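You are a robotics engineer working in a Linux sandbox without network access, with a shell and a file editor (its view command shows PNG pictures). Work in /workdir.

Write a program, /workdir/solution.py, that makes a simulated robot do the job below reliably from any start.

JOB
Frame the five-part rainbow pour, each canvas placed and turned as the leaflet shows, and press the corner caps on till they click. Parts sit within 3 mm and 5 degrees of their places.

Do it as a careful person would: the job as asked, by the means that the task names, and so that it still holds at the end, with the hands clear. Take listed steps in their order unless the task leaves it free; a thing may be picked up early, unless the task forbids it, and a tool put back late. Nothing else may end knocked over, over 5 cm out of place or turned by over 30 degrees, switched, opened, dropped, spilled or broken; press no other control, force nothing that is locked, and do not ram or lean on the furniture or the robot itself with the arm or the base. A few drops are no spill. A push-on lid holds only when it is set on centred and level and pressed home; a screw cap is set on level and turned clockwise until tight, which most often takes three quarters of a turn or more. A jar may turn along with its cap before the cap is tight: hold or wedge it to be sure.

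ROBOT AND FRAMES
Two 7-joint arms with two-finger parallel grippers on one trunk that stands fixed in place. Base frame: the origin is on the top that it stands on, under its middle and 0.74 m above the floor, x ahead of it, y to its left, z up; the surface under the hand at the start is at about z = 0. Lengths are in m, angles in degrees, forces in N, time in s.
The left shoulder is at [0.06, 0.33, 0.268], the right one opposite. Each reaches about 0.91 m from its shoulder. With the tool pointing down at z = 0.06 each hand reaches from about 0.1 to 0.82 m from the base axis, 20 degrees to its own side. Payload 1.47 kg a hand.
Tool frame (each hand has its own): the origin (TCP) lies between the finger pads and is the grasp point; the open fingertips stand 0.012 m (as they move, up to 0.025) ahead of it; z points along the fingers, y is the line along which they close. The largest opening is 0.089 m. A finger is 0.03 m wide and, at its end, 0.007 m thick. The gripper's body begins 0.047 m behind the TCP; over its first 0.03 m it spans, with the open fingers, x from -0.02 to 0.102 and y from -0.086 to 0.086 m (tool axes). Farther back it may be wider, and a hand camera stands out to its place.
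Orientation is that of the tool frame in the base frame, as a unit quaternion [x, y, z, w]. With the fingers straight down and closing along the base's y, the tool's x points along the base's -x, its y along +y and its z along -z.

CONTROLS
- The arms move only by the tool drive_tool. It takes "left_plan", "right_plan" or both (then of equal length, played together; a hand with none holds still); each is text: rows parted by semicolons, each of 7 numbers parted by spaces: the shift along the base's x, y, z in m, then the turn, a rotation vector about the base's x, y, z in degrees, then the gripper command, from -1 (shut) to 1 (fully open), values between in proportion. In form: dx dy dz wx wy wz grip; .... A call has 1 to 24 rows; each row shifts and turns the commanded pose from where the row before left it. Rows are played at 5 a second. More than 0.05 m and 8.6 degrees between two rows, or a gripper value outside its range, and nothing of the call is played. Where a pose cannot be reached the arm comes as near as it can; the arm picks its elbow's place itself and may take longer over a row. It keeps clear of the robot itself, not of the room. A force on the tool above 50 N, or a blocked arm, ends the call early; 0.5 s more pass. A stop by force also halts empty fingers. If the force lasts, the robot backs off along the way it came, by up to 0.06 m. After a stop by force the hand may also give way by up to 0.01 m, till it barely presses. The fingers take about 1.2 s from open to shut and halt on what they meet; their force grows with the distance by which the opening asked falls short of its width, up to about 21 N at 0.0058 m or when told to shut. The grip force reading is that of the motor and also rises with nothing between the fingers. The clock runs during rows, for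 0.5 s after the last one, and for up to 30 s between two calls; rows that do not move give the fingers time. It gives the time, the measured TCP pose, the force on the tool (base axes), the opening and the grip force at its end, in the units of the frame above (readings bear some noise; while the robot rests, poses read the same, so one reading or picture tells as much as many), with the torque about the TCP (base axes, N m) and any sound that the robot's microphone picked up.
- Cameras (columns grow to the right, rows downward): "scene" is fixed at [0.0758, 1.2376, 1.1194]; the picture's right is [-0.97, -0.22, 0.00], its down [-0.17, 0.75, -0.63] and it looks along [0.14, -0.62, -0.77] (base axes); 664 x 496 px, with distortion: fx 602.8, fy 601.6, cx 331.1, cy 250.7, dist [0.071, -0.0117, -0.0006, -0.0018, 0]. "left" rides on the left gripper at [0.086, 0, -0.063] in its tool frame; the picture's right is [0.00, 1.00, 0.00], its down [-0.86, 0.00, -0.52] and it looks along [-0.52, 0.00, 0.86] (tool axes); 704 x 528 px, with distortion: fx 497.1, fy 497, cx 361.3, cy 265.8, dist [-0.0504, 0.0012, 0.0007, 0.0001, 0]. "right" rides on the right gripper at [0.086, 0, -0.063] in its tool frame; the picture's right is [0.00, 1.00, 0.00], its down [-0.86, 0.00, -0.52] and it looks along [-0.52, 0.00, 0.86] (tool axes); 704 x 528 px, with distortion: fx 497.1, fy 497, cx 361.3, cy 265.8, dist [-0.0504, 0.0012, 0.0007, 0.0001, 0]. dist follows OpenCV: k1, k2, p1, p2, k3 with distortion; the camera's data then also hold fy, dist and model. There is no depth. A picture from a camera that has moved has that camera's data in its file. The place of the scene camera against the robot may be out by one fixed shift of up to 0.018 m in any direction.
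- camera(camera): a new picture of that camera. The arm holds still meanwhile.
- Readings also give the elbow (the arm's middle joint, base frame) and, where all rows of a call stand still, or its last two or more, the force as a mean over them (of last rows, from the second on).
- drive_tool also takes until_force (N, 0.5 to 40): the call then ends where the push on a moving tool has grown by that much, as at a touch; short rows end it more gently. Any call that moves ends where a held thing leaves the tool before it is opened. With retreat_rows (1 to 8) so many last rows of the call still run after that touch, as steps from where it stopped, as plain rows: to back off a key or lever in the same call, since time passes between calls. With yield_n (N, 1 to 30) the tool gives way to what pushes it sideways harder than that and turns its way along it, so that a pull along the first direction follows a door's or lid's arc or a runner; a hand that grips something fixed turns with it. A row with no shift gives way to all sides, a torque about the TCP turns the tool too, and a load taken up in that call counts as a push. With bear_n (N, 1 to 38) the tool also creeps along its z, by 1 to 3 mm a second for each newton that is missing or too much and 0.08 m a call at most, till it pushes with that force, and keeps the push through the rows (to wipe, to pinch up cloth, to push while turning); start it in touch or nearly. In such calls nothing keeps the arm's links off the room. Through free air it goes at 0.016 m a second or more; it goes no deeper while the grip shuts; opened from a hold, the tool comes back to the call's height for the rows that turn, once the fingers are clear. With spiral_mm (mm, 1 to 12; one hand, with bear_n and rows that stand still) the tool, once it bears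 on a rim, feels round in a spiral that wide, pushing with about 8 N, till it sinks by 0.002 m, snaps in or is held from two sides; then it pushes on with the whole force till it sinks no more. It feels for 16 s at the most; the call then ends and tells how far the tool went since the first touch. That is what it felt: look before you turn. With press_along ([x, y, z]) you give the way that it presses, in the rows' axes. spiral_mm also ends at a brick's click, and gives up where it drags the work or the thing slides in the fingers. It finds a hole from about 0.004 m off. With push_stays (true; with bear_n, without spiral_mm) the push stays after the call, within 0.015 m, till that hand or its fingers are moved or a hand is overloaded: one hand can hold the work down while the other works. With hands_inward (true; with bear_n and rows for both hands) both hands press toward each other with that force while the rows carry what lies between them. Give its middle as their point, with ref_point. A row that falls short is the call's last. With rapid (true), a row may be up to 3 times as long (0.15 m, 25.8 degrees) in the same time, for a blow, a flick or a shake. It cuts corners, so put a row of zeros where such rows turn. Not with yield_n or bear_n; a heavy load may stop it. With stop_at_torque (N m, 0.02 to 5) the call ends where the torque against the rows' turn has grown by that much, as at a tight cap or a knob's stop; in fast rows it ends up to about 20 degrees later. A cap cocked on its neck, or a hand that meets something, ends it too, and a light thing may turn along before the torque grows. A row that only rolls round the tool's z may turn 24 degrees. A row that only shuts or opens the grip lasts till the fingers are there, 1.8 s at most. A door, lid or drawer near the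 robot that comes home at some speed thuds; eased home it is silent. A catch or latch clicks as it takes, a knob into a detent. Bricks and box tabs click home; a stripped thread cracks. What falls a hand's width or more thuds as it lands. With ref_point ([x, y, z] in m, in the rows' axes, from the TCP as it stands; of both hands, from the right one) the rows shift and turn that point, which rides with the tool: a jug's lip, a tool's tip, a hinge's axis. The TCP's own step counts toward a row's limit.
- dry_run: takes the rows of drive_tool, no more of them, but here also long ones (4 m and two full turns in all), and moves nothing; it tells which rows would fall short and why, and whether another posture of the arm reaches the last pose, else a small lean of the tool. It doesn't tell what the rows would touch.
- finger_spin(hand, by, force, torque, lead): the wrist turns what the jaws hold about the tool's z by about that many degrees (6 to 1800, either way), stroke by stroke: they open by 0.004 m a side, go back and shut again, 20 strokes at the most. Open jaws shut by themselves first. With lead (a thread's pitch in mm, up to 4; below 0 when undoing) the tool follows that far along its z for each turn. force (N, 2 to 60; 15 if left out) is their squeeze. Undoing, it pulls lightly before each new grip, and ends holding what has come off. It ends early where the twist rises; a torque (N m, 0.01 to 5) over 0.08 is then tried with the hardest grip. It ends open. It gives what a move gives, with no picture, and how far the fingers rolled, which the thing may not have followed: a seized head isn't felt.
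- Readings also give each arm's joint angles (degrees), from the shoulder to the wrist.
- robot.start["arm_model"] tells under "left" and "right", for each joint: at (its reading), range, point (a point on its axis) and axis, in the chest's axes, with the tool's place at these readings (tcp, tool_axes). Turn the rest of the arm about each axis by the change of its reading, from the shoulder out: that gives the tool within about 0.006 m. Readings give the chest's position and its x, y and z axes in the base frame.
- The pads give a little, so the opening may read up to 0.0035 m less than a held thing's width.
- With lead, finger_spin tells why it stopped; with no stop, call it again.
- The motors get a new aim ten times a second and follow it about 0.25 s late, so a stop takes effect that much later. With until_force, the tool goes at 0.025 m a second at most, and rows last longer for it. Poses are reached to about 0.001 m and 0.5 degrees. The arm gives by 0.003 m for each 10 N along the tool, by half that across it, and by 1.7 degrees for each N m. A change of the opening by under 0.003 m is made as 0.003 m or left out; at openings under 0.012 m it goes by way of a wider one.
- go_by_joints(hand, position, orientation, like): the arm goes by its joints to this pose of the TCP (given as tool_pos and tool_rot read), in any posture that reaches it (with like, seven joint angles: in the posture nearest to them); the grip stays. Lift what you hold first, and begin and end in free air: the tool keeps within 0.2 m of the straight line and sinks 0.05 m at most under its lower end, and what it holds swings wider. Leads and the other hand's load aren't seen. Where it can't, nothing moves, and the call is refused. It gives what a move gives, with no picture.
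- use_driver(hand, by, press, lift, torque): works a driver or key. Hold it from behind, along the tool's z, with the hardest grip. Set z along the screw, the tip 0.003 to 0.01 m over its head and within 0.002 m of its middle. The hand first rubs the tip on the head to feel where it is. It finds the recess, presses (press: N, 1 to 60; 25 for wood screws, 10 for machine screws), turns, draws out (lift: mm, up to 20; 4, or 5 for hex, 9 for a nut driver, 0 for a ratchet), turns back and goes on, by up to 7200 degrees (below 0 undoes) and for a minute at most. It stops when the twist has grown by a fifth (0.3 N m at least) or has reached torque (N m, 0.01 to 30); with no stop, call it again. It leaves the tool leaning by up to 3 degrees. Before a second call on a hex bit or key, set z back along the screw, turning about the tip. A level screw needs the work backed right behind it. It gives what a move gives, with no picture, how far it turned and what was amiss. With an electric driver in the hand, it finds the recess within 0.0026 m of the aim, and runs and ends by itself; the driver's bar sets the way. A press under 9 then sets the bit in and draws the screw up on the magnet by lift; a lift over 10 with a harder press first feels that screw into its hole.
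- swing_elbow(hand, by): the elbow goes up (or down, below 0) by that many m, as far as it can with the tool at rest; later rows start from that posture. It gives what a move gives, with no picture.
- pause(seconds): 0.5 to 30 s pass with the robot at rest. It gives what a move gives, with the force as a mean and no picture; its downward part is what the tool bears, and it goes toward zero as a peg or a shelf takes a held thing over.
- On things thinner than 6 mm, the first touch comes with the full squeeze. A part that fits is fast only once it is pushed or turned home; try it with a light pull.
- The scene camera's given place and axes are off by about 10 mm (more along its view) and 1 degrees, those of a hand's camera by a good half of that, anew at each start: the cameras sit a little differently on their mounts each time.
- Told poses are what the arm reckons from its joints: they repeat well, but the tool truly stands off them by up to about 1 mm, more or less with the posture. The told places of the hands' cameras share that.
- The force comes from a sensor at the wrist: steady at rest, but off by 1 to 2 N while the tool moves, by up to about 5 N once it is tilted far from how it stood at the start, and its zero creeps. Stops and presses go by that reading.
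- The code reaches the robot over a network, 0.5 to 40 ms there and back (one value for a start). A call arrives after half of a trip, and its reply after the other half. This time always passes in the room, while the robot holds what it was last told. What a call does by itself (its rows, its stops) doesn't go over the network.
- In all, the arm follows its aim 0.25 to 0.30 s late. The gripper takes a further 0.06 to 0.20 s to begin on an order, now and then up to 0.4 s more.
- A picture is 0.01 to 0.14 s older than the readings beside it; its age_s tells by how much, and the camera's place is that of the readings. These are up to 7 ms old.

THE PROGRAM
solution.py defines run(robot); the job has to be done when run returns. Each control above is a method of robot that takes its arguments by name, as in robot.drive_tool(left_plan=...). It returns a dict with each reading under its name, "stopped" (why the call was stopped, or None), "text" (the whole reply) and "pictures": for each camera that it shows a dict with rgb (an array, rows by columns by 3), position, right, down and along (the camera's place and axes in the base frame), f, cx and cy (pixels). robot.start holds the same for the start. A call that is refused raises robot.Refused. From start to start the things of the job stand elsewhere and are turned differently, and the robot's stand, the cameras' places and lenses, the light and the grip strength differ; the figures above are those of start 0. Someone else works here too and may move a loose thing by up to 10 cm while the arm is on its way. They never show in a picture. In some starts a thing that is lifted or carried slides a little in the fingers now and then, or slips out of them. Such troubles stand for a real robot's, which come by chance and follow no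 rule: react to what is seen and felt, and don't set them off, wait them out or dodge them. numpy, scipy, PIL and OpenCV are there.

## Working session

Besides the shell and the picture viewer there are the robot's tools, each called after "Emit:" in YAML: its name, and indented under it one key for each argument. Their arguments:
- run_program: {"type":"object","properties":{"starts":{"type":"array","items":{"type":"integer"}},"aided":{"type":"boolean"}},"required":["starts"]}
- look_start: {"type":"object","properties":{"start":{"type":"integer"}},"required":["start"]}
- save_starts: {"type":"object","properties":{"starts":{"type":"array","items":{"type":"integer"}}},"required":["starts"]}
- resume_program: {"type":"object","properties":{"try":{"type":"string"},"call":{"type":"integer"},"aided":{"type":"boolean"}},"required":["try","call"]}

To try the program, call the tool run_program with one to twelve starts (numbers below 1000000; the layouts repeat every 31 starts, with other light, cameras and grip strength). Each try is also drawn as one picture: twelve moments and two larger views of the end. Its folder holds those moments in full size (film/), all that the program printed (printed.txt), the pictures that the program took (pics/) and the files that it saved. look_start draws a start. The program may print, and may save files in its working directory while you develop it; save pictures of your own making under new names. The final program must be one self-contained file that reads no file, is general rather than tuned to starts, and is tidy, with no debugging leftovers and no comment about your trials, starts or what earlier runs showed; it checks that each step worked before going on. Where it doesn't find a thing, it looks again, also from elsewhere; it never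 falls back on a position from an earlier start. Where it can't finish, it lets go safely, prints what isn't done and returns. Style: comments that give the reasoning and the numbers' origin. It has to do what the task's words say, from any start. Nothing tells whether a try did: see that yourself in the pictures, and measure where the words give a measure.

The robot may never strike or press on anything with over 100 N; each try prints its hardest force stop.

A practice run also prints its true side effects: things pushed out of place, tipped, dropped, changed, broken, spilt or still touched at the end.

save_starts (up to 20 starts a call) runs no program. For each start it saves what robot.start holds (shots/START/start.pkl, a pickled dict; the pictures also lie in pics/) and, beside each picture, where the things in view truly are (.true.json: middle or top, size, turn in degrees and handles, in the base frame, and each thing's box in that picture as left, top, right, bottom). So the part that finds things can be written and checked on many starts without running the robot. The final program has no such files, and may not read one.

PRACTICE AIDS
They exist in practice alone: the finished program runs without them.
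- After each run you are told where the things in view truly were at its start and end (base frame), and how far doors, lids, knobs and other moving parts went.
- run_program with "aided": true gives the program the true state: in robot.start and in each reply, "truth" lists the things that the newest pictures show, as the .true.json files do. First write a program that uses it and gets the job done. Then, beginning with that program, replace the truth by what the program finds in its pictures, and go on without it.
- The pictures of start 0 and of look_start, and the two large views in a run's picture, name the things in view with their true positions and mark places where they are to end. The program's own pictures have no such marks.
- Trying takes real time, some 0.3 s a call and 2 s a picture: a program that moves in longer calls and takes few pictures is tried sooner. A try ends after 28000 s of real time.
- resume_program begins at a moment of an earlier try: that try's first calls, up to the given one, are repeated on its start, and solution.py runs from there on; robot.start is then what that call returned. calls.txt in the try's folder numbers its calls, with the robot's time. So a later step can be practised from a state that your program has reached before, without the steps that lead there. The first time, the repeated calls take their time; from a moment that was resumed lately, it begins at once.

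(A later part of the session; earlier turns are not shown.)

```bash
cd /workdir && cat src/50_arm.py src/80_job.py
```

```text
# ---------------------------------------------------------------- moving an arm

# Postures of rest: folded up on the arm's outer side; and turned on round to the back, which
# takes its shoulder out of the way as well.
ASIDE, AWAY = (85, -44, 0, 163, 0, 61, 0), (154, -22, 0, 158, 0, 50, 90)


class Setback(Exception):
    """A step did not go as planned. The job looks at how things stand and tries anew."""


class Arm:
    """One arm with its gripper and camera."""

    def __init__(self, robot, side, room, readings):
        self.robot, self.side, self.room, self.readings = robot, side, room, readings
        self.chain = Chain(side)
        self.other = None
        self.mount, self.calibrated = MOUNT, False
        self.aim, self.opening = self.pose, self.width  # as last commanded
        self.part, self.hold = None, None  # what it holds, and its pose in the tool's frame
        self.clicks = 0  # heard during this arm's moves
        self.refused = []  # postures that the robot would not take

    def read(self, name):
        return np.array(self.readings[f"{self.side}_{name}"], float)

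    @property
    def pose(self):
        return pose(self.read("tool_pos"), Rotation.from_quat(self.read("tool_rot")).as_matrix())

    @property
    def posture(self):
        return self.read("joint angles") * DEG * self.chain.signs

    @property
    def width(self):
        return float(np.clip(self.read("grip_width"), 0, OPEN))

    @property
    def holds(self):
        """Whether the fingers press on something; open in the air, they read 0.2 N at most."""
        return self.width > 0.005 and self.read("grip_force") > 0.5

    def balls(self):
        return self.chain.balls(self.posture, self.width)

    def planner(self, opening=None, shape=None, hold=None, other_rests=None):
        """A planner for things as they are, or as they will be with another opening and load,
        or with the other arm in a posture of rest."""
        if shape is None and self.part:
            shape, hold = self.part.shape, self.hold
        load = () if shape is None else carry(hold, shape.rim(0.025, 0))
        other = (self.other.balls() if other_rests is None
                 else self.other.chain.balls(self.other.rest(other_rests), OPEN))
        return Planner(self.chain, self.room, other, self.width if opening is None else opening,
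                       load, self.refused)

    def rest(self, where):
        return DEG * np.array([where[0] * self.chain.outward, *where[1:]])

    def call(self, control, **arguments):
        reply = getattr(self.robot, control)(**arguments)
        self.readings.update(reply)
        self.clicks += any(word in str(reply.get("heard")) for word in ("snap", "click"))
        if reply["stopped"]:
            self.aim = self.pose
        return reply["stopped"] or ""

    def reach(self, goal, move):
        """Make a move and check where it ended. Tells whether a touch that was asked for ended it."""
        for _ in range(6):
            stop = move()
            if "left the tool" not in stop or not self.holds:  # a light hold can read as lost
                break
        if "as much as was asked" in stop:
            return True
        shift, turn = between(self.pose, goal)
        give = 1.2 * MM * norm(self.read("force"))  # stretched out, the arm yields 1 mm a newton
        if not stop and (norm(shift) > 4 * MM + give or norm(turn) > 4 * DEG):
            self.aim, stop = self.pose, "it fell short of its aim"
            self.refused.append(self.posture)
        if stop:
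            raise Setback(f"{self.side} arm: {stop}")
        self.aim = goal
        return False

    def travel(self, posture, tool=None):
        """Go to a posture on a free path. The other arm makes way first if it is in that path."""
        other = self.other
        for rest in (None,) if other.part else (ASIDE, AWAY):
            planner = self.planner(other_rests=rest)
            if rest == ASIDE and any(planner.passes_other([q, q]) for q in (self.posture, posture)):
                continue
            path = planner.path(self.posture, posture)
            if path:
                break
        resting = rest is None or np.abs(other.posture - other.rest(rest)).max() < 8 * DEG
        if path and not resting and self.planner().passes_other(path):
            other.follow(other.planner().path(other.posture, other.rest(rest)) or [])
            path = self.planner().path(self.posture, posture)
        try:
            if path is None:
                raise Setback(f"the {self.side} arm has no free path")
            self.follow(path, tool)
        except Setback as setback:
            if "left the tool" not in str(setback):
                self.refused.append(posture)
            raise

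    def follow(self, path, tool=None):
        for a, b in zip(path, path[1:]):
            self.leg(a, b, tool if b is path[-1] else None)

    def leg(self, a, b, tool=None):
        """Run the joints straight from a to b.

        The move is halved till the tool bulges by under 45 mm, which go_by_joints takes as it is;
        with a load, also till it is short and so stays slow. Where that call finds it too tight,
        rows do it bit by bit; they have a guard of their own.
        """
        goal = self.chain.tool(b) if tool is None else tool
        ends = self.chain.links(np.array([a, (a + b) / 2, b]))[-1][0]
        bulge = norm((ends[1] - (ends[0] + ends[2]) / 2) * (0.3, 0.3, 1))
        if bulge < 0.045 and not (self.part and norm(ends[2] - ends[0]) > 0.15):
            try:
                return self.reach(goal, functools.partial(
                    self.call, "go_by_joints", hand=self.side, position=goal[:3, 3].tolist(),
                    orientation=Rotation.from_matrix(goal[:3, :3]).as_quat().tolist(),
                    like=(b * self.chain.signs / DEG).tolist()))
            except self.robot.Refused:
                if np.abs(self.posture - a).max() > 25 * DEG:
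                    raise Setback(f"the {self.side} arm has strayed from its path") from None
                if np.abs(b - a).max() < 12 * DEG:
                    return self.drive(goal)
        self.leg(a, (a + b) / 2)
        return self.leg((a + b) / 2, b, tool)

    def play(self, goals=(), step=1, still=0, **options):
        """Rows that lead straight from pose to pose by `step` at most, then some still ones."""
        rows = []
        for start, goal in zip([self.aim, *goals], goals):
            shift, turn = between(start, goal)
            count = int(max(1, np.ceil(norm(shift) / step), np.ceil(norm(turn) / (8 * DEG))))
            rows += [np.append(shift, turn / DEG) / count] * count
        grip = np.clip(2 * self.opening / OPEN - 1, -1, 1)
        plan = "; ".join(" ".join(f"{v:.6f}" for v in (*row, grip))
                         for row in rows + [np.zeros(6)] * still)
        return self.call("drive_tool", **{f"{self.side}_plan": plan}, **options)

    def drive(self, *goals, step=0.02, **options):
        return self.reach(goals[-1], lambda: self.play(goals, step, **options))

    def withdraw(self):
        """Straight up past the neighbouring parts, and on to where the hand came down from."""
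        self.drive(raised(self.aim, 0.025), over(self.aim))

    def weigh(self, *goals, step=0.004):
        """Move, stand still, and return the steady force and torque."""
        self.drive(*goals, step=step, still=2)
        return np.append(self.read("force"), self.read("wrist_torque"))

    def line_up(self, goal):
        """Weigh at a pose that is met as closely as the arm can: its aim goes in steps of 1 mm."""
        for _ in range(3):
            load = self.weigh(goal)
            miss = self.pose[:3, 3] - goal[:3, 3]
            if np.abs(miss).max() < 0.6 * MM:
                break
            self.aim = pose(miss - np.clip(miss, -0.3 * MM, 0.3 * MM)) @ goal
        return load

    def feel(self, goal, force):
        """Move straight toward a pose, and tell whether a touch ended the move first."""
        return self.drive(goal, step=0.005, until_force=force)

    def grip(self, opening):
        if abs(opening - self.opening) > 0.1 * MM:
            self.opening = opening
            for _ in range(4):  # a first light touch that comes and goes ends the call early
                if not self.play(still=1):
                    break

    def look(self):
        return View(self.robot.camera(camera=self.side)["pictures"][self.side], self)

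    def viewpoint(self, points, distance, headings, tilts=(31, 15, 0, 48, -14)):
        """Cost, posture and pose of the best place to see the points from, or None.

        A heading is the way from the TCP to its camera. The tool is tilted about the line along
        which it closes; at 31 degrees the camera looks straight down.
        """
        planner, middle, offers = self.planner(OPEN, other_rests=ASIDE), np.mean(points, 0), []
        for heading, tilt, far in itertools.product(headings, tilts, (1, 0.8, 1.25)):
            camera = pose(turn=rot(2, heading + np.pi) @ rot(1, tilt * DEG) @ FINGERS_DOWN) @ MOUNT
            # The aim lies a little above the picture's middle, away from the fingers.
            camera[:3, 3] = middle - far * distance * camera[:3, :3] @ (0, -0.12, 1)
            x, y, z = carry(inv(camera), points).T
            framed = (np.abs(x) < np.where(y > 0.1 * z, 0.26, 0.64) * z) & (np.abs(y) < 0.48 * z)
            rays = np.linspace(points, camera[:3, 3], 24)[1:]
            blocked = (self.room.gaps(rays, unknown=False).min(0) < 0.004) | (
                norm(rays[..., None, :] - planner.other) < RADII + 0.015).any((0, 2)) | (
                norm(rays - self.chain.shoulder) < 0.08).any(0)
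            missed = np.mean(~framed | blocked)
            if missed < 0.7:
                offers.append((10 * missed + 2 * (missed > 0) + (abs(tilt - 28) / 35) ** 2
                               + 2 * abs(far - 1), camera @ inv(MOUNT)))
        best = None
        for cost, tool in sorted(offers, key=lambda offer: offer[0]):
            if best and cost > best[0]:
                break
            posture = planner.posture(tool, CARRY_HEIGHT + 0.01, ROOMY + 0.01)
            if posture is not None:
                cost += 0.6 * strain(posture) + 0.15 * np.abs(posture - self.posture).max()
                if best is None or cost < best[0]:
                    best = cost, posture, tool
        return best


# ---------------------------------------------------------------- fitting the parts

# How high over its seat a part first meets its block or pins, and the turns that leave it alike.
ENTRY = {"canvas": BLOCK_TOP - BOARD_TOP, "long rail": PIN_TOP - BOARD_TOP,
         "short rail": PIN_TOP - BOARD_TOP - RAIL_HEIGHT / 2,
         "cap": PIN_TOP - BOARD_TOP - RAIL_HEIGHT}
# How high over its seat it is let go. A canvas only sinks over its block once it has sprung back
# from the grip; a cap slips on freely till 2 mm are left, and would then slide in the fingers.
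RELEASE = {"canvas": ENTRY["canvas"] - MM, "long rail": 0.5 * MM, "short rail": 0.5 * MM,
           "cap": 2.5 * MM}
ALIKE = {"canvas": (0,), "long rail": (0, 180), "short rail": (0, 180), "cap": range(0, 360, 30)}
PROUD = 1.5 * MM  # a cap stands this high till it is pressed
# Circles (x, y, radius) round the arms' columns and the mast in which no hand can stand upright.
CROWDED = np.array([(*BASES[0], 0.155), (*BASES[1], 0.155), (0, 0, 0.125)])
# How far past its entry a part is eased by feel, and where (mm) it is tried while it bears on
# something. A cap: on a spiral with 1.2 mm between its points and its turns. A rail: to and fro
# across it, which also swings its second hole about the pin that the first has found.
EASED = {"long rail": 0.012, "short rail": 0.014, "cap": 0.0055}
SPIRAL = [0.19 * a * rot(2, a)[0, :2] for a in np.sqrt(12.6 * np.arange(1, 20))]
ZIGZAG = [(along, across) for along in (0, 1.2, -1.2) for across in (1, 2, 0.7, -0.7, -2, -1, 0)]


class Assembly(Handling):
    """Sets parts into their seats on the board."""

    def places(self, part, seat):
        return [self.table.board.pose @ seat.pose @ flat(0, 0, turn * DEG)
                for turn in ALIKE[part.kind]]

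    def sight(self, arm, on_board):
        """Measure the held part and the board in one picture, so that the camera's own errors
        drop out, and return the part's place."""
        view, table = arm.look(), self.table
        if not self.check_hold(arm, view):
            raise Setback(f"the {arm.part.name} does not lie in the fingers as it should")
        self.check_board(view)
        place = table.board.pose @ on_board
        if arm.part.kind == "cap":  # by now, little but the pin itself shows of the board
            pin = fit([view], [(PIN_END, ALONE)], place, spread(1, 1))
            trace("pin", pin.share, (inv(place) @ pin.pose)[:3, 3] / MM, pin.pose[:3, 3] / MM)
            if pin.share > 0.6:
                place = pin.pose
        return place

    def set_in(self, arm, seat, place):
        part, on_board = arm.part, inv(self.table.board.pose) @ place
        self.hover(arm, part, Grasp(0, inv(arm.hold)), place)
        place = self.sight(arm, on_board)
        outward = np.sign(on_board[:2, 1] @ on_board[:2, 3])  # for a rail, along its y
        for along in (0, 0) if part.kind == "cap" else (0, 0, 2, -2):
            arm.drive(raised(place, ENTRY[part.kind] + 0.014) @ inv(arm.hold))  # pin just in sight
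            place = entered = self.sight(arm, on_board) @ flat(along * MM, 0)
            if part.kind != "canvas":  # a block's rounded edges take a canvas from 2 mm off
                probes = SPIRAL if part.kind == "cap" else np.multiply(ZIGZAG, (1, outward))
                entered = self.ease(arm, place, probes)
            if entered is not None:
                break
        else:
            raise Setback(f"the {part.name} does not find its way onto the pins")
        arm.feel(raised(entered, RELEASE[part.kind]) @ inv(arm.hold), 6)
        height = (inv(place) @ arm.pose @ arm.hold)[2, 3]
        trace("down", (inv(place) @ arm.pose @ arm.hold)[:3, 3] / MM)
        if height > RELEASE[part.kind] + 3.5 * MM:
            raise Setback(f"the {part.name} does not go down into its place")
        if part.kind == "long rail":  # set outward against its pins, it leaves the short rails room
            arm.drive(pose(1.6 * MM * outward * place[:3, 1]) @ arm.aim)
        self.let_go(arm, raised(place, PROUD * (part.kind == "cap")))
        view = arm.look()
        seat.part, self.table.seated[part] = part, inv(self.table.board.pose) @ part.pose
        self.check_board(view)
        self.check_seat(seat, [view])

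    def ease(self, arm, place, probes):
        """Ease the held part onto its pins; returns the place at which it went on, or None.

        A hole takes its pin from about 0.7 mm off, and the arm misses its aim by nearly as much.
        So the part goes down 2 mm at a time, and whenever it bears on something, it is rubbed
        about under a push of 3 N till it hangs free again.
        """
        kind, tried, at, down = arm.part.kind, 0, place, 2.2 * MM
        free = arm.line_up(raised(place, ENTRY[kind] + 3.5 * MM) @ inv(arm.hold))
        trace("above", (inv(place) @ arm.pose @ arm.hold)[:2, 3] / MM, yaw_of(inv(place) @ arm.pose @ arm.hold) / DEG)
        while down < EASED[kind]:
            load = arm.weigh(raised(at, ENTRY[kind] - down) @ inv(arm.hold)) - free
            trace("peck", tried, down / MM, (inv(raised(place, ENTRY[kind])) @ arm.pose @ arm.hold)[:3, 3] / MM, load[:3] @ place[:3, :3], load[3:] @ place[:3, 1])
            # Resting, the readings scatter by 0.3 N and 0.03 N m. A pin that the hole's wall leans
            # on bears some load by friction. One end of a rail shows best by its torque: it bears
            # only 1 N before the rail swings in the fingers.
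            most = 1 + 0.5 * norm(load[:2])
            if load[2] < most and (kind == "cap" or abs(load[3:] @ place[:3, 1]) < 0.08 * most):
                place = at = pose(0.3 * MM * load[:3] * (1, 1, 0)) @ at  # eased off the wall
                tried, down = 0, down + 2 * MM
            elif tried < len(probes):
                at = place @ flat(*MM * probes[tried])
                tried, down = tried + 1, down + 0.4 * MM * np.clip(3 - load[2], -2, 2)
            else:
                arm.drive(raised(at, ENTRY[kind] + 3.5 * MM) @ inv(arm.hold))
                return None
        return at

    def check_seat(self, seat, views):
        """Make sure that a part lies in its seat, in case of doubt by more pictures from close by."""
        part, table = seat.part, self.table
        place = part.pose
        for _ in range(2):
            views = views or self.frame_views(carry(place, part.shape.rim(0.1, 0.01)),
                                              0.16 + part.shape.half.max())
            several = len(views) > 1  # a single picture cannot tell height from place
            result = table.measure(part, views, part.leeway(1.2, 2 if several else 0.6, several),
                                   place, blur=0.3 * MM)
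            trace("seat", part.name, result.share, np.concatenate(between(place, result.pose)) / spread(1, 1, 1, 1, 1, 1))
            part.pose, views = result.pose, None
            if result.share > 0.5 and self.count_in(part, seat):
                return
        seat.part, seat.pressed = None, False
        del table.seated[part]
        table.lose(part)
        raise Setback(f"the {part.name} is not seen to sit in its place")

    def frame_views(self, points, distance):
        """Pictures from several sides, each camera's place corrected by where it sees the frame."""
        board, views = self.table.board, []
        for view in self.table.look_round(points, distance):
            result = self.table.measure(board, [view], spread(2, 2, 1, yaw=0.3))
            if result.share > 0.45:
                view.tool = board.pose @ inv(result.pose) @ view.tool
                views.append(view)
        if not views:
            self.table.lose(board)
            raise Setback("the board is no longer where it was")
        return views

    def inspect(self, seats):
        """Go over a finished step and the canvases: setting one part in may unsettle another."""
        board = self.table.board
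        views = self.frame_views(carry(board.pose, grid(span(0.17, 5), span(0.04, 2), 0.02)), 0.36)
        for seat in seats:
            seat.checked = False
            self.check_seat(seat, views)
            seat.checked = True

    def count_in(self, part, seat):
        """Take a part as seated if no corner of it is more than the task's 3 mm off."""
        table, proud = self.table, PROUD * (part.kind == "cap" and not seat.pressed)
        corners = box_corners(part.shape.centre, part.shape.half * (UP if part.kind == "cap" else 1))
        for place in self.places(part, seat):
            play = inv(raised(place, proud)) @ part.pose
            if not part.quarters and norm(carry(play, corners) - corners).max() < 3 * MM:
                x, y = np.clip(play[:2, 3], -0.6 * MM, 0.6 * MM)  # all that blocks and pins allow
                seat.part, part.pose = part, place @ flat(x, y, z=proud)
                table.seated[part] = inv(table.board.pose) @ part.pose
                return True
        return False

    def make_room(self, seats):
        """If these seats lie too close to the robot for a hand, slide the frame off by as little
        as will do, holding it by the middle canvas. Tells whether it did."""
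        table, board = self.table, self.table.board
        places = np.array([(board.pose @ seat.pose)[:2, 3] for seat in seats])
        shifts = grid(np.arange(0, 0.24, 0.01), span(0.12, 25), 0)
        apart = norm((shifts[:, None, :2] + places)[:, :, None] - CROWDED[:, :2])
        lack = np.maximum(CROWDED[:, 2] - apart, 0).max((1, 2)) + 0.05 * norm(shifts)
        better = [k for k in np.argsort(lack) if lack[k] < lack[np.argmin(norm(shifts))] - 0.012]
        shift = next((shifts[k] for k in better if table.slides_freely(shifts[k])), None)
        handle = next((part for part in table.seated if part.colour == COLOURS[2]), None)
        if shift is None or handle is None:
            return False
        shallow = [Grasp(cost, raised(tool, 5 * MM)) for cost, tool in grasps(handle)]  # neighbours
        _, arm, grasp, _ = self.best_move(handle, [handle.pose], [pose(shift) @ handle.pose],
                                          ways=shallow)
        if arm is None:
            return False
        trace("== slide", arm.side, shift / MM, grasp.cost)
        arm.grip(GRIPS["canvas"].loose)
        self.hover(arm, handle, grasp, handle.pose)
        self.check_board(arm.look())
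        self.close_on(arm, handle, grasp)
        try:
            arm.drive(pose(shift) @ arm.aim, step=0.005, until_force=20)
        finally:
            table.put(board, flat(*(arm.pose - handle.pose @ grasp.tool)[:2, 3]) @ board.pose)
            arm.grip(GRIPS["canvas"].loose)
        arm.withdraw()
        self.check_board(arm.look())
        return True

    def press(self, seat):
        """Press a cap home with the shut fingertips, harder and harder till it clicks."""
        cap = seat.part
        _, arm, way, _ = self.best_move(cap, [cap.pose], ways=presses())
        if arm is None:
            raise Setback("no arm gets at a cap to press it")
        arm.grip(GRIPS["cap"].loose)
        self.hover(arm, cap, way, cap.pose)
        view = arm.look()
        self.check_board(view)
        seen = self.table.measure(cap, [view], spread(1, 1, 0.5))
        goal = (seen.pose if seen.share > 0.6 else cap.pose) @ way.tool
        arm.grip(0)
        high, clicks = arm.aim, arm.clicks
        arm.drive(raised(goal, 0.01))
        free, force, top = arm.line_up(raised(goal, 4 * MM))[:3], np.zeros(3), goal
        # Push fits take up to 35 N, and the robot stops by itself at 50 N. The arm gives by
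        # 0.4 mm a newton along the tool; giving way sideways keeps the push straight.
        for _ in range(20):
            goal = pose((*(0.12 * MM * force[:2]), -min(2.5, 0.4 * (45 - norm(force))) * MM)) @ goal
            force = arm.weigh(goal)[:3] - free
            trace("press", way.cost, (arm.pose - top)[:3, 3] / MM, force)
            if arm.clicks > clicks or norm(force) > 42:
                break
        arm.drive(raised(arm.pose, 6 * MM), high)
        if arm.clicks == clicks:
            raise Setback("a cap did not click")
        seat.pressed = True
        self.table.seated[cap] = seat.pose


# ---------------------------------------------------------------- the job

PATIENCE = 12  # steps in a row without progress; a cap that falls on its head takes seven


class Job:
    def __init__(self, robot):
        self.room, readings = Room(), dict(robot.start)
        self.arms = [Arm(robot, side, self.room, readings) for side in ("left", "right")]
        self.arms[0].other, self.arms[1].other = self.arms[::-1]
        self.room.widen([arm.pose[:3, 3] for arm in self.arms])
        self.table = Table(self.arms, self.room)
        self.hands = Assembly(self.table)
        self.steps = leaflet_steps()
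        self.surveyed = False

    def open_seats(self):
        """The seats still to be done in the leaflet's earliest unfinished step."""
        steps = ([seat for seat in step if not seat.done] for step in self.steps)
        return next((seats for seats in steps if seats), [])

    def progress(self):
        return sum(bool(seat.part) + seat.filled + seat.done for step in self.steps for seat in step)

    def survey(self):
        table = self.table
        if self.room.leaflet is None:  # till it is found, the hands stay above its height
            for arm in self.arms:
                arm.drive(raised(arm.aim, max(LEAFLET[2] + 0.07 - arm.aim[2, 3], 0)), step=0.04)
        self.find_board()
        for arm in self.arms:
            if not arm.calibrated:
                table.calibrate(arm)
        table.search(table.parts, reuse=True)
        self.surveyed = True

    def find_board(self):
        board = self.table.board
        if board.pose is None:
            if not self.table.search([board]):
                raise Setback("the board or the leaflet is not to be found")
            # The bare board is the same both ways round: its top is the side toward the leaflet's.
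            if not self.table.seated and abs(wrap(yaw_of(inv(self.room.leaflet) @ board.pose))) > np.pi / 2:
                self.table.put(board, board.pose @ flat(0, 0, np.pi))

    def advance(self):
        """Do the next thing that the state of the table calls for."""
        table, hands = self.table, self.hands
        hands.costs.clear()
        for arm in self.arms:
            self.free_hand(arm)
        if not self.surveyed:
            self.survey()
        self.find_board()
        seats = [seat for seat in self.open_seats() if not seat.filled]
        parts = [p for p in table.parts if p not in table.seated and p.name in [s.name for s in seats]]
        capped = [seat for seat in seats if seat.part]
        lost = [part for part in parts if part.pose is None]
        if not seats:
            hands.inspect(list(dict.fromkeys(self.steps[0] + self.open_seats())))
        elif lost:
            self.find(lost[0], seats)
        elif capped:
            hands.press(capped[0])
        else:  # what has fallen may lie in the way of the rest, so it goes first
            fallen = [part for part in parts if part.quarters or part.pose[2, 3] != 0]
            if fallen or not hands.make_room(seats):
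                self.bring(fallen or parts, seats)

    def find(self, part, seats):
        around = self.table.board.pose if part.last_seen is None else part.last_seen
        if not self.table.search([part], around[:2, 3]):
            part.last_seen = around  # the next search reckons with its lying any way up
            raise Setback(f"a {part.name} is not to be found")
        for seat in seats:  # it may have fallen into place
            if seat.name == part.name and not seat.part:
                self.hands.count_in(part, seat)

    def bring(self, parts, seats):
        """Take the handiest of these parts to its seat, or a step on its way there."""
        hands = self.hands
        for part in parts:
            if part.quarters:
                return hands.turn_up(part)
        pairs = [(part, seat) for part in parts for seat in seats if part.name == seat.name]
        moves = [hands.best_move(part, [part.pose], hands.places(part, seat)) for part, seat in pairs]
        (cost, arm, grasp, places), (part, seat) = min(zip(moves, pairs), key=lambda m: m[0][0])
        if cost > 3:
            take = hands.best_move(part, [part.pose])
            give = hands.best_move(part, hands.places(part, seat))
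            trace("relay?", cost, take[0], give[0])
            if not np.isfinite(take[0] + give[0]):
                raise Setback(f"no arm gets at the {part.name} or its place")
            if cost > take[0] + give[0] + 3:  # worth laying it down and taking it anew
                return hands.shift(part, give[1:3])
        trace("==", part.name, arm.side, cost, grasp.cost)
        hands.pick(arm, part, grasp)
        return hands.set_in(arm, seat, places[1])

    def free_hand(self, arm):
        """After a setback: lift the hand clear, and lay down what it still holds."""
        if arm.part and not arm.holds:
            arm.part.last_seen, arm.part = arm.pose, None
        if not arm.part and arm.opening < arm.width - MM:
            arm.grip(arm.width + 0.01)
        if arm.pose[2, 3] < 0.085:
            arm.drive(raised(arm.aim, 0.1 - arm.aim[2, 3]))
        if arm.part:
            self.hands.lay_down(arm, self.hands.free_place(arm.part, [(arm, Grasp(0, inv(arm.hold)))]))

    def finish(self):
        for arm in self.arms:
            try:
                self.free_hand(arm)
                arm.travel(arm.rest(ASIDE))
            except (Setback, arm.robot.Refused) as setback:
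                print("While clearing the hands:", setback)
        left = [seat.name for step in self.steps for seat in step if not seat.done]
        print("Not done: " + ", ".join(left) if left else "The frame is finished.")


def run(robot):
    job = Job(robot)
    best, tries = 0, 0
    try:
        while job.open_seats() and tries < PATIENCE:
            try:
                job.advance()
            except (Setback, robot.Refused) as setback:
                print("Setback:", setback)
            progress = job.progress()
            best, tries = max(best, progress), 0 if progress > best else tries + 1
    finally:
        job.finish()
```

```bash
cd /workdir && cat src/20_kit.py src/60_table.py
```

```text
# ---------------------------------------------------------------- the kit
# Sizes are measured on the parts themselves, by camera and by touch. The board's frame has x to
# the right and y up, as the leaflet draws it from above.

COLOURS = ("red", "yellow", "green", "blue", "purple")  # the leaflet's order from left to right
BOARD_TOP = 0.0105
BLOCK_TOP = 0.0188
PITCH = 0.068  # from block to block
PIN_X, PIN_Y, PIN_TOP, PIN_RADIUS = 0.186, 0.075, 0.039, 0.003
RAIL_WIDTH, RAIL_HEIGHT, LAP, HOLE_RADIUS = 0.018, 0.020, 0.0185, 0.0037
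CORNERS = list(itertools.product((-1, 1), repeat=2))
PIN_PROFILE = [(PIN_RADIUS, BOARD_TOP), (PIN_RADIUS, PIN_TOP - MM), (PIN_RADIUS - MM, PIN_TOP)]
LEAFLET = np.array([0.21, 0.0965, 0.265])  # half width, half depth and height of its stand
LEAFLET_LEAN = 30 * DEG
LEAFLET_CORNERS = np.array([(s * LEAFLET[0], y, z) for s in (-1, 1) for y, z in (
    (-LEAFLET[1], 0), (LEAFLET[1], 0), (LEAFLET[2] * np.tan(LEAFLET_LEAN) - LEAFLET[1], LEAFLET[2]))])


def canvas_shape(width=0.05):
    """The white end of the pour lies at +y, the black one at -y. In a grip it is narrower."""
    return Shape([((0, 0, 0.008), (width / 2 - 0.2 * MM, 0.0498, 0.008), 0.6 * MM)], creases=True)


def rail_shape(hole_x, lap_middle):
    """A bar whose two ends are half as thick, each with a hole for a pin."""
    end, side, half = hole_x + RAIL_WIDTH / 2, RAIL_WIDTH / 2, RAIL_HEIGHT / 2
    laps = [((s * (end - LAP / 2), 0, lap_middle), (LAP / 2, side, half / 2), 0.3 * MM)
            for s in (-1, 1)]
    return Shape([((0, 0, half), (end - LAP, side, half), 0.3 * MM)] + laps,
                 holes=[((s * hole_x, 0, lap_middle), half / 2, HOLE_RADIUS) for s in (-1, 1)])


SHAPES = {
    "board": Shape([((0, 0, BOARD_TOP / 2), (0.195, 0.084, BOARD_TOP / 2), 0)]
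                   + [((k * PITCH, 0, (BLOCK_TOP + BOARD_TOP) / 2),
                       (0.014, 0.039, (BLOCK_TOP - BOARD_TOP) / 2), 1.5 * MM) for k in range(-2, 3)],
                   [turned(PIN_PROFILE, i * PIN_X, j * PIN_Y) for i, j in CORNERS]),
    "canvas": canvas_shape(),
    "long rail": rail_shape(PIN_X, 0.25 * RAIL_HEIGHT),
    "short rail": rail_shape(PIN_Y, 0.75 * RAIL_HEIGHT),
    "cap": Shape(rounds=[turned([(0.008, 0)] + [(0.008 * f, 0.0154 - 0.0034 * f * f)
                                                for f in (1, 0.8, 0.6, 0.3)])]),
    "tape": Shape(rounds=[turned([(0.056, 0), (0.056, 0.025)])]),  # not of the kit: left alone
}
# How a part may come to lie: quarter turns about its x, and headings that its colours don't tell.
ROLLS = [(quarters, 0) for quarters in range(4)]
ATTITUDES = {"canvas": [(0, 0)], "long rail": ROLLS, "short rail": ROLLS,
             "cap": [(0, 0), (2, 0)] + [(1, heading) for heading in range(0, 360, 30)]}
PIN_END = Shape(rounds=[turned([(r, max(z - BOARD_TOP - RAIL_HEIGHT, 0)) for r, z in PIN_PROFILE])])


class Part:
    """One thing on the table. Its pose is None while it is not known where it is.

    After a fall it may lie on another face. Its shape and pose are then those of how it lies.
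    """

    def __init__(self, kind, colour=None):
        self.kind, self.colour = kind, colour
        self.name = f"{colour} {kind}" if colour else kind
        self.pose = self.last_seen = None
        self.quarters, self.shape = 0, SHAPES[kind]

    def tip(self, quarters):
        self.quarters, self.shape = quarters, SHAPES[self.kind].tipped(quarters)

    @property
    def strayed(self):
        return self.pose is None and self.last_seen is not None and self.kind != "board"

    @property
    def round(self):
        return self.kind in ("cap", "tape") and self.quarters % 2 == 0

    def leeway(self, mm, up=0.0, tilts=False):
        """The spread of a pose whose ends may be so many mm off on the level, and so many up."""
        roll, pitch = np.minimum(up * MM / self.shape.half[1::-1] / DEG, 5) * tilts
        yaw = min(mm * MM / self.shape.half.max() / DEG, 12)
        return spread(mm, mm, up, roll, pitch, 0 if self.round else yaw)


class Seat:
    """A place on the board, in the board's frame, and the part that sits there."""

    def __init__(self, name, x, y, z, yaw=0.0):
        self.name, self.pose, self.part = name, flat(x, y, yaw, z), None
        self.pressed = self.checked = False

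    @property
    def filled(self):
        return self.part is not None and (self.pressed or self.name != "cap")

    @property
    def done(self):
        return self.filled and self.checked


def leaflet_steps():
    """The seats of the leaflet's steps 2 to 5; within a step their order is free."""
    return [[Seat(f"{c} canvas", (k - 2) * PITCH, 0, BOARD_TOP) for k, c in enumerate(COLOURS)],
            [Seat("long rail", 0, s * PIN_Y, BOARD_TOP) for s in (-1, 1)],
            [Seat("short rail", s * PIN_X, 0, BOARD_TOP, 90 * DEG) for s in (-1, 1)],
            [Seat("cap", i * PIN_X, j * PIN_Y, BOARD_TOP + RAIL_HEIGHT) for i, j in CORNERS]]


# ---------------------------------------------------------------- knowing the table

HEADINGS = np.arange(0, 360, 30) * DEG
ALONE = np.eye(4)


class Table:
    """Where everything lies, found and kept up to date with the two hands' cameras."""

    def __init__(self, arms, room):
        self.arms, self.room = arms, room
        self.board, self.tape = Part("board"), Part("tape")
        self.parts = [Part("canvas", colour) for colour in COLOURS] + [
            Part(kind) for kind in ["long rail"] * 2 + ["short rail"] * 2 + ["cap"] * 4]
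        self.seated = {}  # each part that sits on the board, and its pose in the board's frame
        self.views = []  # of the latest search
        self.top = np.vstack([BASES, (0, 0)])  # places that are known to be on the table

    def known(self, but=()):
        but = [*but, *(self.seated if self.board.pose is None else ())]
        return [p for p in [self.board, self.tape] + self.parts
                if p.pose is not None and p not in but]

    def frame(self):
        """The board and what sits on it, as one rigid group."""
        return [(self.board.shape, ALONE)] + [(p.shape, on) for p, on in self.seated.items()]

    def put(self, part, place):
        part.pose = place
        corners = carry(place, part.shape.rim(1, 0))[:, :2]
        self.top = cv2.convexHull(np.vstack([self.top, corners]).astype(np.float32))[:, 0]
        if part is not self.tape:
            self.room.widen(corners)
        if part is self.board:
            for seated, on in self.seated.items():
                seated.pose = place @ on

    def lose(self, part):
        if part.pose is not None:
            part.last_seen, part.pose = part.pose, None

    def hiders(self, views, but):
        return [(p.shape, p.pose) for p in self.known(but)] + [
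            (view.arm.part.shape, view.tool @ view.arm.hold) for view in views if view.arm.part]

    def measure(self, part, views, leeway, start=None, **options):
        """Fit a part's outline; for the board, also that of all that sits on it, with its play."""
        whole = part is self.board
        if whole and self.seated:
            options["blur"] = 0.4 * MM
        hiders = self.hiders(views, [part, *(self.seated if whole else ())])
        return fit(views, self.frame() if whole else [(part.shape, ALONE)],
                   part.pose if start is None else start, leeway, hiders, **options)

    def look_at(self, points, distance, arms=None, headings=HEADINGS, **options):
        """A picture of some points, by the arm that gets there best; None if neither does."""
        offers = [(arm.viewpoint(points, distance, headings, **options), arm)
                  for arm in arms or self.arms if not arm.part]
        offers = [(offer[0] + norm(np.mean(points, 0) - arm.chain.shoulder), arm, *offer[1:])
                  for offer, arm in offers if offer]
        for _, arm, posture, tool in sorted(offers, key=lambda offer: offer[0]):
            try:
                arm.travel(posture, tool)
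            except Setback as setback:
                print("A viewpoint is left out:", setback)
                continue
            if arm.planner(OPEN).slack(posture[None], CARRY_HEIGHT)[0] > 0:
                arm.grip(OPEN)  # wide open, the fingers hide least
            return arm.look()
        return None

    def look_round(self, points, distance):
        """Pictures of some points from above and from two unlike sides, as far as the arms get."""
        views = [self.look_at(points, distance)]
        for _ in range(2):
            used = np.array([yaw_of(view.tool) for view in views[1:] if view])
            headings = [h for h in HEADINGS if np.all(np.abs(wrap(used - h)) > 80 * DEG)]
            views.append(self.look_at(points, distance, headings=headings, tilts=(0, 8)))
        return [view for view in views if view]

    # ---- finding

    def board_pattern(self):
        """The board's pattern, less what the seated parts hide, and with their own colours."""
        groups = []
        for bits, points in pattern(self.board):
            for part, on in self.seated.items():
                gap = box_gap(carry(inv(on), points), part.shape.centre, part.shape.half)
                points = points[gap > (0.012 if bits == DARK else 0.002)]
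            if len(points):
                groups.append((bits, points))
        own = [(pattern(p)[0][0], carry(on, pattern(p)[0][1])) for p, on in self.seated.items()]
        if not own:
            return groups
        anything = functools.reduce(lambda a, b: a | b, [bits for bits, _ in own], DARK)
        return [(anything, pattern(self.board)[0][1])] + groups + own

    def covered(self, view, bits):
        """Mask of the pixels in which the leaflet or a known thing with one of these colours stands."""
        solids = [carry(p.pose, piece) for p in self.known() if colours(p) & bits
                  for piece in p.shape.pieces[int(p is self.board and not bits & DARK):]]
        if self.room.leaflet is not None:
            solids.append(carry(self.room.leaflet, LEAFLET_CORNERS * (1, 0.85, 1)))
        return view.cover(solids, 3) & view.shown

    def novel(self, view, part):
        """The picture's classes for finding a part that may lie on or against known things."""
        bit = pattern(part)[0][0]
        return view.classes | np.where(self.covered(view, bit), PLAIN, NEW * (view.classes & bit > 0))

    def take_in(self, view, wanted):
        """Find the wanted parts in a picture. Returns places of their colours that are left over."""
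        leftover = []
        for name in dict.fromkeys(part.name for part in wanted):
            alike = [part for part in wanted if part.name == name and part.pose is None]
            while alike:
                part = alike.pop()
                if part.strayed:
                    leftover += [(part, np.median(points, 0)) for points, _ in patches(
                        view, self.novel(view, part), NEW, LEAST_AREA[part.kind] / 3)]
                    break
                classes = np.where(self.covered(view, ANY), PLAIN, view.classes)
                groups = self.board_pattern() if part is self.board else pattern(part)
                places, others = spot(view, classes, part, groups)
                if part.last_seen is not None:  # the board: it may only have been nudged
                    places.append(part.last_seen)
                if not any(self.accept(part, view, place) for place in places):
                    if part is not self.tape:
                        leftover += [(part, p) for p in others + [p[:3, 3] for p in places]]
                    break
        return leftover

    def accept(self, part, view, place):
        """Take a find if the picture shows nearly all of it and its outline lies on edges."""
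        if view.sees(carry(place, part.shape.rim(0.01, 0.01))).mean() < 0.8:
            return False
        result = self.measure(part, [view], part.leeway(4, 1 if view.arm.calibrated else 6), place)
        reach = min(norm(result.pose[:2, 3] - arm.chain.shoulder[:2]) for arm in self.arms)
        if result.share < 0.7 or reach > 0.9:  # true finds show 0.8 and more, false ones about 0.5
            return False
        self.put(part, level(result.pose))
        return True

    def examine(self, part, near):
        """Find how a strayed part lies near a place: it may have tipped, or lie on something."""
        size = part.shape.half.max() + 0.02
        views = self.look_round(near + grid(span(0.8 * size, 3), span(0.8 * size, 3), 0),
                                0.13 + 1.5 * size)
        pictures = [(view, self.novel(view, part)) for view in views]
        found = [points for view, classes in pictures
                 for points, _ in patches(view, classes, NEW, LEAST_AREA[part.kind] / 6)
                 if norm(points - near).min() < size + 0.02]
        if len(views) < 2 or not found:
            return
        part.tip(0)
        groups = [(NEW, pattern(part)[0][1])] + pattern(part)
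        place, share = match(pictures, groups, guesses_in(np.vstack(found)), lifted=True)
        trace("match", part.name, place[:3, 3] / MM, tilt_of(place) / DEG, share)
        if share[0] < 0.25:
            return
        fits = []
        for quarters, heading in ATTITUDES[part.kind]:
            part.tip(quarters)
            start = place @ flat(0, 0, heading * DEG)
            for mm in (4, 2):  # from unlike postures, the pictures disagree by about 1 mm
                start = self.measure(part, views, part.leeway(mm, mm, True), start, blur=0.6 * MM).pose
            shares = [self.measure(part, [view], spread(0.7, 0.7, 0.7), start).share for view in views]
            fits.append((np.mean([s for s in shares if s > 0] or 0), quarters, start))
        trace("attitudes", np.array([f[0] for f in fits]))
        share, quarters, place = max(fits, key=lambda one: one[0])
        trace("examined", share, quarters, place[:3, 3] / MM, yaw_of(place) / DEG, tilt_of(place) / DEG)
        part.tip(quarters)
        foot = carry(place, part.shape.rim(1, 0))[:, 2]
        if share > 0.55 and foot.min() > -5 * MM:
            self.put(part, level(place) if foot.max() < 4 * MM else place)

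    def search(self, wanted, around=(0.38, 0.1), reuse=False):
        """Look over the table, outward from a place, till the leaflet and these parts are found.

        Patches of a wanted colour are looked at first. A second round looks from closer by and
        from other sides.
        """
        def missing():
            return self.room.leaflet is None or any(p.pose is None for p in wanted)

        earlier, self.views = self.views if reuse else [], []
        for distance, headings in ((0.52, HEADINGS), (0.36, HEADINGS + 15 * DEG)):
            unseen = grid(np.arange(-0.06, 0.85, 0.04), span(1.08, 55), 0.01)
            reach = np.minimum(*(norm((unseen - arm.chain.shoulder)[:, :2]) for arm in self.arms))
            unseen, leads, followed = unseen[reach < 0.8], [], [np.full(3, 9.0)]
            while missing():
                unseen = unseen[self.room.gaps(unseen, unknown=False) > 0.01]
                leads = [(part, p) for part, p in leads if part.pose is None
                         and self.may_lie(part, p) and norm(np.array(followed) - p).min() > 0.05]
                if earlier:
                    view = earlier.pop(0)
                elif leads:
                    part, place = leads.pop(np.argmin([norm(p[:2] - around) for _, p in leads]))
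                    followed.append(place)
                    if part.strayed:
                        self.examine(part, place)
                        continue
                    size = min(part.shape.half.max(), 0.1) + 0.01
                    view = self.look_at(place + grid(span(size, 3), span(size, 3), 0),
                                        distance * (0.6 + 4 * size), headings=headings)
                elif len(unseen):
                    worth = np.exp(-norm(unseen[:, :2] - around) / 0.15)
                    close = norm(unseen[:, None] - unseen) < 0.28 * distance
                    chosen = close[np.argmax(close @ worth)]
                    view = self.look_at(unseen[chosen], distance, headings=headings)
                    unseen = unseen[~chosen]
                else:
                    break
                if view:
                    self.views.append(view)
                    if self.room.leaflet is None:
                        self.room.set_leaflet(spot_leaflet(view))
                    leads += self.take_in(view, [self.tape] + wanted)
                    inner = cv2.erode(view.shown.astype(np.uint8), np.ones((41, 41), np.uint8))
                    steep = unit(view.camera[:3, 3] - unseen)[:, 2] > 0.6
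                    unseen = unseen[~(steep & (view.lookup(inner, view.pixels(unseen)) > 0))]
        return not missing()

    def may_lie(self, part, point):
        """Whether a place is within reach and, unless the part has strayed, clear of all others."""
        reach = min(norm((point - arm.chain.shoulder)[:2]) for arm in self.arms)
        return (reach < 0.82 and point[0] > -0.08 and self.room.gaps(point, unknown=False) > 0
                and (part.strayed or self.gaps(point[None])[0] > 0.005))

    def gaps(self, points, but=()):
        """Distance of points from the known parts, on the level."""
        gaps = [box_gap(carry(inv(p.pose), points)[:, :2], p.shape.centre[:2], p.shape.half[:2])
                for p in self.known(but)]
        return np.min(gaps + [np.ones(len(points))], 0)

    def has_room(self, part, place):
        """Whether a part can be laid at a place, with 30 mm round it for the fingers."""
        rim, board = carry(place, part.shape.rim(0.015, 0.01)), self.board
        if board.pose is None:  # it was pushed or moved: most likely by little, at most by 0.1 m
            if box_gap(carry(inv(board.last_seen), rim), 0, board.shape.half).min() < 0.11:
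                return False
        return (self.gaps(rim, [part]).min() > 0.03 and self.room.gaps(rim).min() > 0.04
                and self.on_top(rim))

    def on_top(self, points):
        return all(cv2.pointPolygonTest(self.top, (float(x), float(y)), True) > -0.02
                   for x, y, _ in points)

    def slides_freely(self, shift):
        """Whether the board keeps a finger's room from other parts along a shift, and 8 mm from
        the robot and the leaflet, or as much as it has now."""
        rim = carry(self.board.pose, self.board.shape.rim(0.01, 0.005))
        rims = np.linspace(rim, rim + shift, 2 + int(norm(shift) / 0.01))
        gaps = np.array([(self.gaps(rim, [self.board, *self.seated]).min(), self.room.gaps(rim).min())
                         for rim in rims])
        return np.all(gaps >= np.minimum(gaps[0], (0.016, 0.008))) and self.on_top(rims[-1])

    def calibrate(self, arm):
        """Find how the camera sits on the hand, by seeing the board from several sides.

        The mount may be off by 10 mm and half a degree, and the pins leave 0.5 mm of play.
        """
        blocks = carry(self.board.pose, grid(np.arange(-2, 3) * PITCH, 0, BLOCK_TOP))
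        middle = blocks[np.argmin(np.abs(norm((blocks - arm.chain.shoulder)[:, :2]) - 0.36)
                                  + 0.3 * norm(blocks - blocks[2]))]
        away = np.arctan2(*(middle - arm.chain.shoulder)[1::-1])
        views = [self.look_at(middle + grid(span(0.02, 2), span(0.02, 2), 0), distance, [arm],
                              away + DEG * (turn + span(30, 5)), tilts=tilts)
                 for distance, turn, tilts in ((0.36, -100, (15, 0, 31)), (0.18, -110, (0, 15)),
                                               (0.2, 0, (0, 15, 31)), (0.18, 110, (0, 15)),
                                               (0.32, 90, (15, 0, 31)))]
        views = [view for view in views if view]
        if len(views) < 3:
            raise Setback(f"the {arm.side} camera cannot see the board from enough sides")
        # One view alone first: that leaves the others within the reach of the edge search.
        for some, board, mount in ((views[:1], spread(4, 4, yaw=0.6), spread(1, 1, 6, 0.1, 0.1, 0.1)),
                                   (views, spread(3, 3, yaw=0.4), spread(3, 3, 3, 0.4, 0.4, 0.4)),
                                   (views, spread(2, 2, yaw=0.3), spread(2, 2, 2, 0.3, 0.3, 0.3))):
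            result = self.measure(self.board, some, board, mount_leeway=mount)
            arm.mount = arm.mount @ result.mount
            self.put(self.board, result.pose)
        if result.share < 0.6:
            arm.mount = MOUNT
            self.lose(self.board)
            raise Setback(f"the {arm.side} camera's pictures of the board do not agree")
        arm.calibrated = True
        self.views += views
```

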